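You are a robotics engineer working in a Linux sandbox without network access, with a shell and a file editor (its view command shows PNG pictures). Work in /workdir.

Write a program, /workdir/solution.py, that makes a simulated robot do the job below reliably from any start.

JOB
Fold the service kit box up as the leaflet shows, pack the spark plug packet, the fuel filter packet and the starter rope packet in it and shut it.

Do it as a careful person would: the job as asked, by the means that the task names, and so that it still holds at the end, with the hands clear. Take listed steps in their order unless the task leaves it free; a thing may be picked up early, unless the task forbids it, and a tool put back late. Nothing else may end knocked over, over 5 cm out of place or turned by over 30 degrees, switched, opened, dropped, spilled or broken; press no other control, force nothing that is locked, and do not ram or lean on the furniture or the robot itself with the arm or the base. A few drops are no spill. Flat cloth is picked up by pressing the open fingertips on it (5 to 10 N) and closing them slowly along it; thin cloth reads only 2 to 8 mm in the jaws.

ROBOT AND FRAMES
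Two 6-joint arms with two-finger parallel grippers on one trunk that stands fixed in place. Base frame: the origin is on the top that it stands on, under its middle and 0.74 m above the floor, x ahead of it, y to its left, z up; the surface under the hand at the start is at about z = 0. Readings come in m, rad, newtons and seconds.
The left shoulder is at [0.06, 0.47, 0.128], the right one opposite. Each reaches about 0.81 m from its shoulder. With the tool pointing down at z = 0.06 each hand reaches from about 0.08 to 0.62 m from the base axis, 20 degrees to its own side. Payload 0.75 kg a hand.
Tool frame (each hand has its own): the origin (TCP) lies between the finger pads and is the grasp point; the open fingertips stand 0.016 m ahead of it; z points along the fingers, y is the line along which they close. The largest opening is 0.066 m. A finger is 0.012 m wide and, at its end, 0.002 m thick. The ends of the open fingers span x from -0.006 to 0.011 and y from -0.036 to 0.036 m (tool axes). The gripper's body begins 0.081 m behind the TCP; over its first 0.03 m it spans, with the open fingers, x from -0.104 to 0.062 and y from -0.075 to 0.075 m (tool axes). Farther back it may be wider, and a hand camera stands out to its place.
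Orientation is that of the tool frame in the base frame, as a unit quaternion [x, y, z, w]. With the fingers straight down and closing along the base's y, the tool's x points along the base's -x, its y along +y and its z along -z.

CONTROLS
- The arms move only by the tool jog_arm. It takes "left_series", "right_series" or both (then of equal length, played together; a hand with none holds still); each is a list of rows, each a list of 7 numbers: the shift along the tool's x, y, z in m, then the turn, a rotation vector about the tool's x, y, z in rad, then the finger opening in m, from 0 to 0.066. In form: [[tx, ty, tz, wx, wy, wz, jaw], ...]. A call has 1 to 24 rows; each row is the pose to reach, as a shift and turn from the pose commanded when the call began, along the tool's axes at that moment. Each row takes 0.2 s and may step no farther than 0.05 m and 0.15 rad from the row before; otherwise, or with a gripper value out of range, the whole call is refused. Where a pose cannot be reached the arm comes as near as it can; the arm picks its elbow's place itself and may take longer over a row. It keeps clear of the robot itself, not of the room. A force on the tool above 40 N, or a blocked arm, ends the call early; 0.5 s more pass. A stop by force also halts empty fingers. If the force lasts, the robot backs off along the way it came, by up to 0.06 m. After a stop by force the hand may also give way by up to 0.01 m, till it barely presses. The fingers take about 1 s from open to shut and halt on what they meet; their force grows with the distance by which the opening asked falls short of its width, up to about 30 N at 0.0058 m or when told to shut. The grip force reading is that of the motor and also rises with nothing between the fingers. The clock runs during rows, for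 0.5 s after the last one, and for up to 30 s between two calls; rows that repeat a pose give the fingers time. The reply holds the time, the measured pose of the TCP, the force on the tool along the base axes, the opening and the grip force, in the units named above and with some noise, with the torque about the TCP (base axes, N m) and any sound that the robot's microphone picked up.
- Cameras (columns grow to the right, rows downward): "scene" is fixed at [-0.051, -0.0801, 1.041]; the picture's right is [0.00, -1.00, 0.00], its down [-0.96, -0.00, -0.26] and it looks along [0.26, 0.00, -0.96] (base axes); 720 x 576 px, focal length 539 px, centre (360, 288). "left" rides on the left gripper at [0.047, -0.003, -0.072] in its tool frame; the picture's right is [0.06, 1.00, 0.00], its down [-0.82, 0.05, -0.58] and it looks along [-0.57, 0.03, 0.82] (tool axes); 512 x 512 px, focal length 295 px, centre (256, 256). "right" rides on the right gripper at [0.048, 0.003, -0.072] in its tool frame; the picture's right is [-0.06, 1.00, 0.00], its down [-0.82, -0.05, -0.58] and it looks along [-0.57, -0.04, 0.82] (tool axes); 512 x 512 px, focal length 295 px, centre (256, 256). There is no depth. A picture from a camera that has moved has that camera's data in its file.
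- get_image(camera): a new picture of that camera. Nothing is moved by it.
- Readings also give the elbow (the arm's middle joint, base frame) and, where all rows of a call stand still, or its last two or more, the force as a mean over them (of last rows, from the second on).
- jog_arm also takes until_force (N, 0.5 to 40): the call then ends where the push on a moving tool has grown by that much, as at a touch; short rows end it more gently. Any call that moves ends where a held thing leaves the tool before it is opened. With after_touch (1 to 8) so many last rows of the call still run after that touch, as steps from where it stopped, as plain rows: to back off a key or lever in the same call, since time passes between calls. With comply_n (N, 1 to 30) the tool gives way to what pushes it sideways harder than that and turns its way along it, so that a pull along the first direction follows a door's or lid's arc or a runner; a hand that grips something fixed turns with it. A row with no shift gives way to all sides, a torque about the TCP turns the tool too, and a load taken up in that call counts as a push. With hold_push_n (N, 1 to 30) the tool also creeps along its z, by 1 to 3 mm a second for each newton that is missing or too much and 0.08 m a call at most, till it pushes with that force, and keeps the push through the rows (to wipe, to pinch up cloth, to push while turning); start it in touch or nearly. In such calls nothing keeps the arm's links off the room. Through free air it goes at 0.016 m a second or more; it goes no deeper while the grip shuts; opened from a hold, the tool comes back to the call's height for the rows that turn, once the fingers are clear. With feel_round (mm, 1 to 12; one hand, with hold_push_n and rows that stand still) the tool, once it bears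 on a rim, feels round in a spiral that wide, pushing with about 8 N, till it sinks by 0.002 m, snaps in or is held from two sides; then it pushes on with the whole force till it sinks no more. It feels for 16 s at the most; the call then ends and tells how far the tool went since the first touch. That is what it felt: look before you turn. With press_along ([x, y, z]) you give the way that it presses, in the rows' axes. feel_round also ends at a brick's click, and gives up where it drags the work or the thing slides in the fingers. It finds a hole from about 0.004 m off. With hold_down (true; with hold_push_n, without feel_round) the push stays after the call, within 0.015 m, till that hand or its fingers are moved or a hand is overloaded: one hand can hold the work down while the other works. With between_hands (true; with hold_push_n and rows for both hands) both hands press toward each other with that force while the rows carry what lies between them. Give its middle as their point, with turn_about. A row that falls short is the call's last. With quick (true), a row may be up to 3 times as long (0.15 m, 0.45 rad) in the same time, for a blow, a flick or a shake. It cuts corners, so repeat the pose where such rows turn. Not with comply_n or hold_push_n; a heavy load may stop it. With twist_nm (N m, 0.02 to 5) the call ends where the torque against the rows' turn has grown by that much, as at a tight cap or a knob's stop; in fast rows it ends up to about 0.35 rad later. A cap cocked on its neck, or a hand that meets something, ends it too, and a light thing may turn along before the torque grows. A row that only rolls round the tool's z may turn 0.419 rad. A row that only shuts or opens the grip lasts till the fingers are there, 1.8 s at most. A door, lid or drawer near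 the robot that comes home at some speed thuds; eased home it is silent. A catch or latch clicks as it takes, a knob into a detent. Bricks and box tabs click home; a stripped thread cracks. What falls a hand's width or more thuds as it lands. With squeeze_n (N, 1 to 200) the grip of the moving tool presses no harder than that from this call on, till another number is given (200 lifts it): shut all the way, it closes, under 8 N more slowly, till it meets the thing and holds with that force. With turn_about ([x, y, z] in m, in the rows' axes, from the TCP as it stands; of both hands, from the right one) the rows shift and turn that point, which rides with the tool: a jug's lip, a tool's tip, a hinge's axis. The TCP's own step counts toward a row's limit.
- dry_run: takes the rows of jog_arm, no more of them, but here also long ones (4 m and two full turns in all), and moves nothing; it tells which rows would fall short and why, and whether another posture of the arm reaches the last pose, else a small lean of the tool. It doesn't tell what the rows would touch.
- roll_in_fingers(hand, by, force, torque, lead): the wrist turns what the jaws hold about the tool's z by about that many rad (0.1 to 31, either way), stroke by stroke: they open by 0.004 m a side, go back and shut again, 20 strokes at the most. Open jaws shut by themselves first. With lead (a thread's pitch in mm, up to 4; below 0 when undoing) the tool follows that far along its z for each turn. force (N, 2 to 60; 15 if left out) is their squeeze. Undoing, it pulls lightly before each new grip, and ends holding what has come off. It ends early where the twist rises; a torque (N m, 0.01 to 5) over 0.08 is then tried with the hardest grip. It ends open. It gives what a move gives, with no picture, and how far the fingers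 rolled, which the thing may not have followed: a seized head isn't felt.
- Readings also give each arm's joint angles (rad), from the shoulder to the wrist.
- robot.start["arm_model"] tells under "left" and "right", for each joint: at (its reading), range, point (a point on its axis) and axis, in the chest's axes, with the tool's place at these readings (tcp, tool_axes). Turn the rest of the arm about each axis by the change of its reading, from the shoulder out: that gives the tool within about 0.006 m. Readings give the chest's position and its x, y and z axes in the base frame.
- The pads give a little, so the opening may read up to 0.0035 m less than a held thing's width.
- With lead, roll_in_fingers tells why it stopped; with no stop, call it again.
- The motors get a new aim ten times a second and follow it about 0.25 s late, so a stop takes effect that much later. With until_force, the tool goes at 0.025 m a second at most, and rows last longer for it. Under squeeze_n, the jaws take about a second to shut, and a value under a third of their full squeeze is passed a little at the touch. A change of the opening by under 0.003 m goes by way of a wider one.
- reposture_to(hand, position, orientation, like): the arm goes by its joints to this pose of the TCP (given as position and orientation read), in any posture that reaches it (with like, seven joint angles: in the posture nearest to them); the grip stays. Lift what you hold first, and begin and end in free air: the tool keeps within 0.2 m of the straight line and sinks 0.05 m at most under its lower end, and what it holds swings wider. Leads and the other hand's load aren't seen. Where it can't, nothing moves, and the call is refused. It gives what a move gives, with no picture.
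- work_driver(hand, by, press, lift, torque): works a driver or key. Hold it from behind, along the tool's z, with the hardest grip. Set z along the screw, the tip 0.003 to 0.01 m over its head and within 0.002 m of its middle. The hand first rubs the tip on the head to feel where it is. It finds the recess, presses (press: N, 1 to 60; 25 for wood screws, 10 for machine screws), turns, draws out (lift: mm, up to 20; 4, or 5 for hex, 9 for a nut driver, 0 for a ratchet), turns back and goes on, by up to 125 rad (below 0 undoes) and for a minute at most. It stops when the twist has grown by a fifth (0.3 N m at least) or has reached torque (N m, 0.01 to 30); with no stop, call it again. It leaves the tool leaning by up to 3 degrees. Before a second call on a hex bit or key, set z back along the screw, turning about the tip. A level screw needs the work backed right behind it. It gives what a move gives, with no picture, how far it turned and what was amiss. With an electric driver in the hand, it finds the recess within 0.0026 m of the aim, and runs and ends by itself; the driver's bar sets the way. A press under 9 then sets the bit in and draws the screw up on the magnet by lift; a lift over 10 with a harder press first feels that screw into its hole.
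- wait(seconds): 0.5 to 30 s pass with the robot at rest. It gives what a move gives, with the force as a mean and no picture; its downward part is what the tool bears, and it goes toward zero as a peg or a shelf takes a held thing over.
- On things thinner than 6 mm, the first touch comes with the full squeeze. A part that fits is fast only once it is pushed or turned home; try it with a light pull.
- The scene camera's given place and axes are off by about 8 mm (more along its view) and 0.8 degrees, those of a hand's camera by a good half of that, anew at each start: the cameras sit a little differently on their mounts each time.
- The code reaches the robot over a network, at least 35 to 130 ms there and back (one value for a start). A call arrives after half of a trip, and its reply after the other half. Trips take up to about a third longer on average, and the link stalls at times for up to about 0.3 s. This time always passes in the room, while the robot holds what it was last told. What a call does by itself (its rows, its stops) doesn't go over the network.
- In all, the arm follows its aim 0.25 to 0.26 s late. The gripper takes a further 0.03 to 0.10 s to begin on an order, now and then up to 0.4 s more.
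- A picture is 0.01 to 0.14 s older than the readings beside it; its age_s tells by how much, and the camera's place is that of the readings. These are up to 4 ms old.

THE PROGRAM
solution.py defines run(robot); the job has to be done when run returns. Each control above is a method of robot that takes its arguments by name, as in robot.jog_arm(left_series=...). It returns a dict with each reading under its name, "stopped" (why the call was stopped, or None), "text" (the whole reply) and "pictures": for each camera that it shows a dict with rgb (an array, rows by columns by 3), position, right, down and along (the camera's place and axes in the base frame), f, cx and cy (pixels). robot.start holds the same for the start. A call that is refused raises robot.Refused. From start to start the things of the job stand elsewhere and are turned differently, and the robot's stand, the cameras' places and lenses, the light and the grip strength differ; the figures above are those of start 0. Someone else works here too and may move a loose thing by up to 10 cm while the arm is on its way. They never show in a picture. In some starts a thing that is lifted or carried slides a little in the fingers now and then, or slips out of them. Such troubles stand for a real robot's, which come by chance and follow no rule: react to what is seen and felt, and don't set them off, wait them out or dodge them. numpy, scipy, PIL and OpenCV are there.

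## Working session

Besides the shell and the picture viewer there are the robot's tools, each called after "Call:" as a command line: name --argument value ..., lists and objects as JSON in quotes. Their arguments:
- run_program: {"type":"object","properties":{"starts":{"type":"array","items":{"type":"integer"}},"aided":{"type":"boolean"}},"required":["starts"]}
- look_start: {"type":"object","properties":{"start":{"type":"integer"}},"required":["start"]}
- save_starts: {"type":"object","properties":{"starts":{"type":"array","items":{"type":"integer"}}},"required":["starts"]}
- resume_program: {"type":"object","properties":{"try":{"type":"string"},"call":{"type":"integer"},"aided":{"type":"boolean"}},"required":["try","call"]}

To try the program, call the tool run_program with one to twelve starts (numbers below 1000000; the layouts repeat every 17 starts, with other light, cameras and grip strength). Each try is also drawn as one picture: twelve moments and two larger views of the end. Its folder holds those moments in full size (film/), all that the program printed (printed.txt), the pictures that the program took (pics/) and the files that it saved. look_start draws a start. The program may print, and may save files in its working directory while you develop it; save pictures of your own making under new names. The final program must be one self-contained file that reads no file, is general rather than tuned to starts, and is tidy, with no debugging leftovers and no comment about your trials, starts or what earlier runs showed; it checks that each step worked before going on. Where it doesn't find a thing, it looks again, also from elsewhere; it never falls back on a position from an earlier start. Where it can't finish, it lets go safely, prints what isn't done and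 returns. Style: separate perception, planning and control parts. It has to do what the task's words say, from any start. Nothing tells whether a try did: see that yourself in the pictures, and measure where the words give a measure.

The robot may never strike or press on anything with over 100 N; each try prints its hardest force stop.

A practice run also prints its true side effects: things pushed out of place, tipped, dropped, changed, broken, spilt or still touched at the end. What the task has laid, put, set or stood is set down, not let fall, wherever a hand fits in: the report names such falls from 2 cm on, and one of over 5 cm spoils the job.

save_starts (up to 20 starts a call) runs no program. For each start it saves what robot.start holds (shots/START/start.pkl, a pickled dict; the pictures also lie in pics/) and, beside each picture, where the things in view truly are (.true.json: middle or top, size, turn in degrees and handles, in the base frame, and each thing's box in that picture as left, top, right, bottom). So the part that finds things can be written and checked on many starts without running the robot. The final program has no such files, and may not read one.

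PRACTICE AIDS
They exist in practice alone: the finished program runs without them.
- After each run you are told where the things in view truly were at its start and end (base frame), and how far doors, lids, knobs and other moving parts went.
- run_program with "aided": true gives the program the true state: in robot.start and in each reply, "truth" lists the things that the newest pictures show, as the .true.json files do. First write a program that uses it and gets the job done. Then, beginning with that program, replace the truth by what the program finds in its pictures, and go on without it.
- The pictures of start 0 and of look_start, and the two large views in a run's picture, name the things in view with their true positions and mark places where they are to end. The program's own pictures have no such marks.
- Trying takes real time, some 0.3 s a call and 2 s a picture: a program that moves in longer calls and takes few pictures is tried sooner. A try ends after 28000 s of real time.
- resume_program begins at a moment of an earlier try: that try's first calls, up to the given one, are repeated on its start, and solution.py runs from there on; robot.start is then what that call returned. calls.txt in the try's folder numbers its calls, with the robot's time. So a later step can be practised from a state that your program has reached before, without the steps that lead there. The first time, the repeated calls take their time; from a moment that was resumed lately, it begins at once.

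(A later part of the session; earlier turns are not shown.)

```bash
cd /workdir; python dev/sm.py 097 2>&1 | head -300
```

```text
097_start203 t1752 c156: {!the left camera does not show the carton.} s Cst Cfu Csp SLIDE@103 d lift@128r:RS17 {!row 9 (right hand): 40 N.} fold@138r:RS82 fold@160r:RS88 {!row 4 (right hand): 40 N.} lift@180r:LS0 {!row 5 (left hand): 40 N.} lift@202r:LS0 lift@224r:LS20 fold@243l:LS85 pinc@263r:LBE84 pinc@282r:RFE85 pinc@302r:LFE83 SLIDE@313 d pinc@339l:RBE84 lift@359l:FW10,WT1(9),IW7(-0) fold@370l:FW44,WT1(11),IW9(1) bend@382l:FW41,WT41(55),IW19(2) roll@402l:FW52,WT49(55),IW56(49) roll@433l:FW89,WT86(79),IW93(100) {[457] heard click, click} {!row 8 (left hand): 40 N.} latc@455l/4:FW90,WT86(94),IW93(85) lift@476r:LW18 fold@495r:LW89 lift@512r:IW89(85),RW32 fold@531r:RW91 pinc@548l:RBE89 SLIDE@558 d pinc@584r:BW36 bend@599r:flap50 Cstin Cfuin s Csp <664 found carton e[0. 4. 0.]> s Cspin <687 SABOTAGE> shut@687r:BW49,lid49(47),flap27 bend@711r:flap47 shut@731r/4:BW87,lid93,flap85 {The box is folded, packed and shut.}
097_start205 t1517 c145:  Cst Cfu Csp lift@74r:LS14 {!row 10 (right hand): 41 N.} fold@85r:LS82 {!row 3 (right hand): 40 N.} fold@107r/4:LS86 SLIDE@122 d lift@163l:RS14 {!row 10 (left hand): 40 N.} fold@174l:RS83 fold@197r:RS88 pinc@215r:RBE83 pinc@234l:RFE84 pinc@255r:LBE81 SLIDE@267 d pinc@284l:LFE86 lift@304l:FW8,WT-1(9),IW10(0) fold@315l:FW42,WT14(11),IW-3(1) bend@329l:FW38,WT60(54),IW-3(2) roll@347l/4:FW89,WT86(80),IW93(99) {[377] heard click, click} latc@375l:FW90,WT86(95),IW93(84) pinc@391l:WT86(94),IW93(85),RBE89 lift@410r:WT87(94),LW12 fold@428r:LW89 pinc@445l:LBE90 lift@465r:RW27 fold@475r:RW92 SLIDE@483 d pinc@523l:BW35 bend@539l:WT90(94),IW89(86),flap51 Cstin Cfuin Cspin <592 SABOTAGE> shut@592l:BW47,lid50(47) bend@614l:flap42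 shut@633l/4:BW84(87),lid97(94),flap83(86) {The box is folded, packed and shut.}
097_start210 t1499 c139:  Cst Cfu s Csp lift@77r:LS15 fold@88r:LS85 {!row 6 (left hand): 40 N.} lift@107r:RS0 lift@131r:RS23 fold@150r:RS87 pinc@168r:RBE84 pinc@180r:LBE85 SLIDE@191 d pinc@207r:LFE86 pinc@227l:RFE83 lift@248r:WT14(18) fold@270l:FW42,WT16(20),IW4(1) bend@283r:FW41,WT19(55),IW43(2) roll@302l:FW90,WT86(80),IW93(99) {[327] heard click, click} {!row 7 (left hand): 40 N.} latc@325l:FW89,WT86,IW93 {!row 8 (right hand): 43 N.} lift@347r/4:LW0 SLIDE@361 d lift@384r:LW26 fold@395r:LW90 pinc@411l:RBE91 lift@431l:RW28 fold@441l:RW90 pinc@457l:BW34 bend@471r/5:flap51 Cstin Cfuin s Cspin SLIDE@533 d <549 SABOTAGE> shut@549r/9:BW49,lid48,flap13 bend@582r:lid37(35),flap45 shut@604l/4:WT90,BW87,lid96,flap80(84) {The box is folded, packed and shut.}
097_start212 t1695 c185:  Cst s Cfu Csp lift@85r:LS6 fold@96r:LS84 lift@115r:RS7 fold@126r:RS86 pinc@146r:LBE82 pinc@159r:RBE81 SLIDE@170 d pinc@194r:LFE83 pinc@213l:RFE84 lift@235r:WT15(19) {[246] left hand out of reach, approached as far as the arm can row 3 (row 3: the arm would meet the other arm;} {!an arm could not follow its path.} {[248] left hand out of reach, approached as far as the arm can row 2 (row 2: the arm would meet the other arm;} {!an arm could not follow its path.} {[250] left hand out of reach, approached as far as the arm can row 1 (row 1: the arm would meet the other arm;} {!an arm could not follow its path.} {.} fold@261r:FW40 bend@276r:FW39,WT44(48),IW7(2) roll@296l:FW89,WT86(70),IW93(108) <319 look failed left> {!row 8 (left hand): 40 N.} latc@321l:FW52,WT54,IW63 roll@342l:FW89,WT86(77),IW93(102) {[365] heard click, click} latc@363r:FW90,WT86(94),IW93(86) pinc@380r:LBE88 {!row 9 (left hand): 40 N.} lift@401r/4:RW0 {[422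] left hand out of reach, approached as far as the arm can row 3 (row 3: the arm would meet the robot's bo} {.} lift@434r:WT80(90),RW31 pinc@452l:WT83(90),IW96(89),RBE89 SLIDE@462 d fold@513r:WT86(90),RW92 lift@531l:IW93(89),LW18 fold@551l:LW91 pinc@568l:BW35 bend@585l:flap51 Cstin Cfuin Cspin <641 SABOTAGE> shut@641l:BW49,lid48 bend@664l:flap41 shut@683l/5:BW85(87),lid97,flap83 {The box is folded, packed and shut.}
097_start213 t1496 c137:  Cst Cfu Csp lift@80r:LS15 {!row 9 (right hand): 40 N.} fold@91r/7:LS84 {!row 11 (left hand): 40 N.} lift@122r:RS0 lift@147r:RS25 fold@157r:RS86 fold@175r:LS89 pinc@193r:RBE85 SLIDE@205 d pinc@267l:LBE85 pinc@289r:RFE84 pinc@310l:LFE86 lift@329l:FW12 fold@350l:FW45 bend@363l:FW43,WT43(47),IW7(2) roll@381l:FW89,WT86(78),IW93(101) {[407] heard click, click} latc@405r:FW89,WT86(94),IW93(85) lift@423l:IW92(85),LW17 fold@434l:LW90 SLIDE@442 d lift@474l:RW14 fold@484l:IW88(85),RW91 pinc@502r:BW31 bend@517l:flap50 Cstin Cfuin Cspin SLIDE@559 d <576 SABOTAGE> {!row 6 (left hand): 59 N.} shut@576l/8:BW49,lid38,flap50 SLIDE@602 d shut@618l/4:WT95,BW86,lid96,flap85 {The box is folded, packed and shut.}
097_start214 t1537 c149:  Cst Cfu Csp SLIDE@67 d lift@113r:RS22 fold@123r:RS84 lift@143l:LS22 {!row 9 (left hand): 40 N.} fold@154l/4:LS81 fold@180l:LS88 pinc@197l:LBE83 pinc@216r:RBE83 pinc@236l:LFE84 pinc@257r:RFE86 lift@276l:FW11 fold@297r:FW44,WT-2(5),IW9(1) bend@310l:FW38,WT50(56),IW9(1) {!row 3 (left hand): 40 N.} roll@329r/6:FW51,WT40(57),IW67(48) roll@362r:FW89,WT86(80),IW93(99) {[381] heard click, click} latc@383r:FW89,WT86,IW93 pinc@402r:RBE89 {!row 4 (left hand): 40 N.} lift@422l:LW0 lift@443l:LW26 fold@460l:LW91 SLIDE@468 d lift@485r:RW35 fold@495r:RW90 pinc@512l:BW34 bend@527l:flap51 Cstin Cfuin Cspin SLIDE@574 d <590 SABOTAGE> {.} shut@590l/8:IW94(88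),BW47,lid38,flap48 SLIDE@617 d shut@633l/4:BW86,lid96,flap85 {The box is folded, packed and shut.}
097_start215 t2118 c184:  Cst Cfu Csp lift@76r:LS5 lift@87r:LS26 fold@98r:LS85 <113 look failed left> lift@121r:RS7 fold@132r:RS86 pinc@152r:LBE82 pinc@165r:RBE82 SLIDE@176 d pinc@200r:LFE84 pinc@219l:RFE84 lift@240r:FW4,WT1(15),IW11(-1) fold@261l:FW43 bend@273r/4:FW43,WT32(57),IW28(1) roll@296l:FW52,WT54(57),IW38 {[333] heard click, click} roll@327l:FW90,WT86(80),IW93(98) {!row 8 (left hand): 40 N.} latc@348l:FW90,WT86(89),IW93(90) pinc@369r:LBE88 SLIDE@379 d lift@435l:LW10 fold@445l:LW91 pinc@462r:RBE87 {!row 3 (left hand): 40 N.} lift@481l/4:RW0 {!row 8 (left hand): 40 N.} lift@504l:RW0 lift@527r:RW10 fold@537r:RW91 pinc@556r:BW30 bend@571l:lid-5(1),flap54(50) Cstin Cfuin Cspin SLIDE@620 d <638 SABOTAGE> {.} shut@638l/5:BW49,lid38,flap41(43) SLIDE@658 d {!the flap has come down on the front wall.} shut@679l:BW47,lid44,flap54 shut@706l:WT91(95),BW49,lid53,flap25 <735 look failed left> bend@737l:flap41 SLIDE@747 d {!row 2 (right hand): 42 N.} shut@772r/5:BW38,lid52,flap73 {!row 2 (right hand): 40 N.} shut@802r/7:BW39,lid51,flap76 SLIDE@825 d {!row 18 (right hand): 40 N.} shut@845r/5:BW38,lid53,flap75 <866 look failed left> {.} shut@873r/9:BW40,lid51,flap75 SLIDE@897 d {Giving up, as lid has been tried too often.} {Not done: shutting the box.}
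097_start216 t1956 c195:  Cst s Cfu Csp lift@78r:LS15 {!row 9 (right hand): 40 N.} fold@89r/5:LS82 fold@114r:LS88 SLIDE@123 d lift@156l:RS16 fold@168l:RS86 pinc@187r:LBE82 pinc@207l:LFE85 pinc@227l:RBE83 SLIDE@238 d pinc@255l:RFE89(86) lift@274l:FW8,WT0(10),IW7(-0) fold@293l:FW44,WT2(12),IW10(1) bend@306l/4:FW38(42),WT64(46),IW-13(2) roll@327l/4:FW89,WT86(80),IW93(99) {[356] heard click, click} {!row 8 (left hand): 40 N.} latc@354l:FW89,WT86(92),IW93(87) lift@374r:LW15 fold@384r:LW90 pinc@404r:LBE91 lift@425r:RW26 fold@439r:RW96(91) SLIDE@447 d pinc@487l:BW33 bend@502l:flap50 Cstin Cfuin Cspin <557 SABOTAGE> {!row 6 (left hand): 41 N.} shut@557l/8:BW93(40),lid62(34),flap104(28) <587 look failed left> shut@589l:BW41,lid34,flap29 bend@610l:flap45 SLIDE@620 d shut@637l/5:BW47,lid52,flap28(24) bend@674l:flap40 {!row 8 (left hand): 40 N.} shut@693l/10:BW40,lid48(52),flap74(69) {.} shut@732l/11:BW39(42),lid56(52),flap75(78) SLIDE@764 d {!the flap has come down on the front wall.} shut@789r/7:BW41,lid52,flap71(78) {!row 9 (right hand): 40 N.} shut@824r/4:BW41,lid53,flap72 SLIDE@841 d {Giving up, as lid has been tried too often.} {Not done: shutting the box.}
097_start217 t2345 c215:  s Cst Cfu s Csp s Cst SLIDE@97 d lift@168r:RS8 fold@178r:RS85 <192 look failed right> {!row 3 (left hand): 40 N.} lift@200l:LS0 <216 look failed right> {!row 3 (left hand): 40 N.} lift@223l:LS0 <239 look failed right> {!row 3 (left hand): 40 N.} lift@247l:LS0 <263 look failed right> lift@270l:LS20 {.} fold@280l/4:LS83 fold@305l:LS89 pinc@322l:LBE83 pinc@344l:LFE84 pinc@365r:RFE85 pinc@378r:RBE83 lift@397r/4:FW7,WT0(12),IW12(-0) fold@420r:FW42 bend@433l:FW40,WT46,IW4 roll@452r:FW89,WT86(78),IW93(100) {[479] heard click, click} latc@477r:FW89,WT86(95),IW93(84) pinc@496r:RBE87 pinc@514l:LBE88 lift@534l:LW37(15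) <546 look failed right> fold@553l:LW16 fold@564l:LW91 SLIDE@573 d lift@589r:RW29 fold@607r:RW91 pinc@625r:BW35 bend@641r:flap53(48) Cstin Cfuin s Cspin SLIDE@689 d <705 SABOTAGE> shut@705r:BW49(~87),lid48,flap11 bend@727r:flap38(43) bend@738r:WT86(92),flap44 {!the flap has come down on the front wall.} shut@758r/13:BW53(40),lid28(46),flap86(79) {!the pictures do not show how the back wall stands.} shut@758r:BW38,lid48,flap76(79) {!the flap has come down on the front wall.} shut@814r/7:WT87(94),IW92(85),BW39,lid49,flap77(83) SLIDE@840 d <852 look failed left> d Cspin SLIDE@873 d Cspin shut@903l/4:IW94(85),BW85,lid77,flap93 {!the flap has come down on the front wall.} shut@926r/4:BW44,lid53,flap76(79) shut@952l/4:BW45,lid54,flap80 {.} shut@982l/9:BW47,lid54,flap85 SLIDE@1015 d {Giving up, as lid has been tried too often.} {Not done: shutting the box.}
097_start218 t1510 c156:  Cst Cfu Csp SLIDE@64 d lift@103l:LS16 {!row 9 (left hand): 40 N.} fold@113l:LS85 lift@136r:RS7 fold@146r:RS85,RBE-32(-35) pinc@164r:RFE85 pinc@184l:LFE84 pinc@204l:LBE84 pinc@224r:RBE84 lift@244r:FW12 fold@264l:FW44,WT0(4),IW5(1) bend@276l:FW39,WT42(56),IW19(2) SLIDE@286 d {[325] heard click, click} roll@319r:FW89,WT86(81),IW93(98) latc@333r:FW90,WT86(95),IW93(84) pinc@352r:WT86(94),LBE89 lift@371l:RW31 fold@381l:RW95(91) lift@399l:LW9 fold@410l:IW89(85),LW92 SLIDE@418 d pinc@444l:WT90(94),BW35 bend@461l:flap50 Cstin Cfuin Cspin <514 SABOTAGE> shut@514l/12:BW85(51),lid53(48),flap96(12) {!the pictures do not show how the back wall stands.} shut@514l/6:BW50,lid49,flap8(12) bend@567l:flap44 shut@589l/5:BW88,lid89(93),flap91(87) {The box is folded, packed and shut.}
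097_start219 t1692 c176:  Cst Cfu Csp SLIDE@69 d lift@128l:LS14 {!row 10 (left hand): 40 N.} fold@138l:LS81 {!row 3 (left hand): 40 N.} fold@160l:LS87 lift@184l:RS15 fold@204r:RS85 pinc@222l:RBE82 pinc@243l:LBE84 pinc@265l:LFE85 pinc@286l:RFE83 lift@306r:FW8,WT-0(10),IW9(-0) fold@324r/5:FW41 bend@342l:FW33(40),WT59(56),IW9(1) {!row 10 (right hand): 40 N.} roll@360r:FW61(49),WT-49(57),IW127(32) {!row 21 (right hand): 40 N.} roll@381r:FW52,WT31(57),IW60(29) SLIDE@394 d {[425] heard click, click} roll@420r:FW90,WT86(81),IW93(98) latc@432r:FW91,WT86(92),IW93(88) lift@451l:RW20 fold@461l:RW91 pinc@479r:RBE90 lift@498l:LW16 fold@517l:LW97(91) SLIDE@525 d pinc@542l:BW35 bend@559l:flap49 Cstin Cfuin Cspin <611 SABOTAGE> {!row 6 (left hand): 44 N.} shut@611l/10:BW50,lid37,flap48(45) SLIDE@640 d shut@657l/10:BW88,lid94,flap85 {!the pictures do not show how the back wall stands.} shut@657l:BW90,lid89(94),flap92(86) {The box is folded, packed and shut.}
097_start225 t1651 c158:  s Cst Cfu s Csp lift@82r:RS16 fold@93r:RS85 lift@110r:LS9 SLIDE@119 d {!row 9 (left hand): 40 N.} fold@141l:LS83 fold@162l:LS89 pinc@180l:LBE83 pinc@201l:LFE84 pinc@214l:RBE81 pinc@234r:RFE82 lift@253r:FW9,WT-1(9),IW8(-0) fold@271r:FW42,WT14(11) bend@284l:FW37,WT40(59),IW23(2) roll@301r:FW53,WT44(60),IW52(34) {[337] heard click, click} roll@332r/4:FW89,WT86(80),IW93(98) latc@349r:FW89,WT86(88),IW93 pinc@366l:LBE87 pinc@385l:RBE89 SLIDE@395 d lift@419r:RW7 fold@429r:RW90 {!row 3 (left hand): 40 N.} lift@446l:LW0 {!row 3 (left hand): 40 N.} lift@469l:LW0 lift@490l:LW8 fold@500l:LW90 pinc@518l:BW36 bend@535l:flap50 Cstin s Cfuin Cspin SLIDE@592 d <608 SABOTAGE> shut@608l:WT86(93),IW93(86),BW47(~50),lid50(47) bend@632l:flap39 bend@644l:flap42 {.} shut@665l/5:BW41,lid47,flap68 shut@694l/5:BW88,lid95,flap85 {The box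 is folded, packed and shut.}
```

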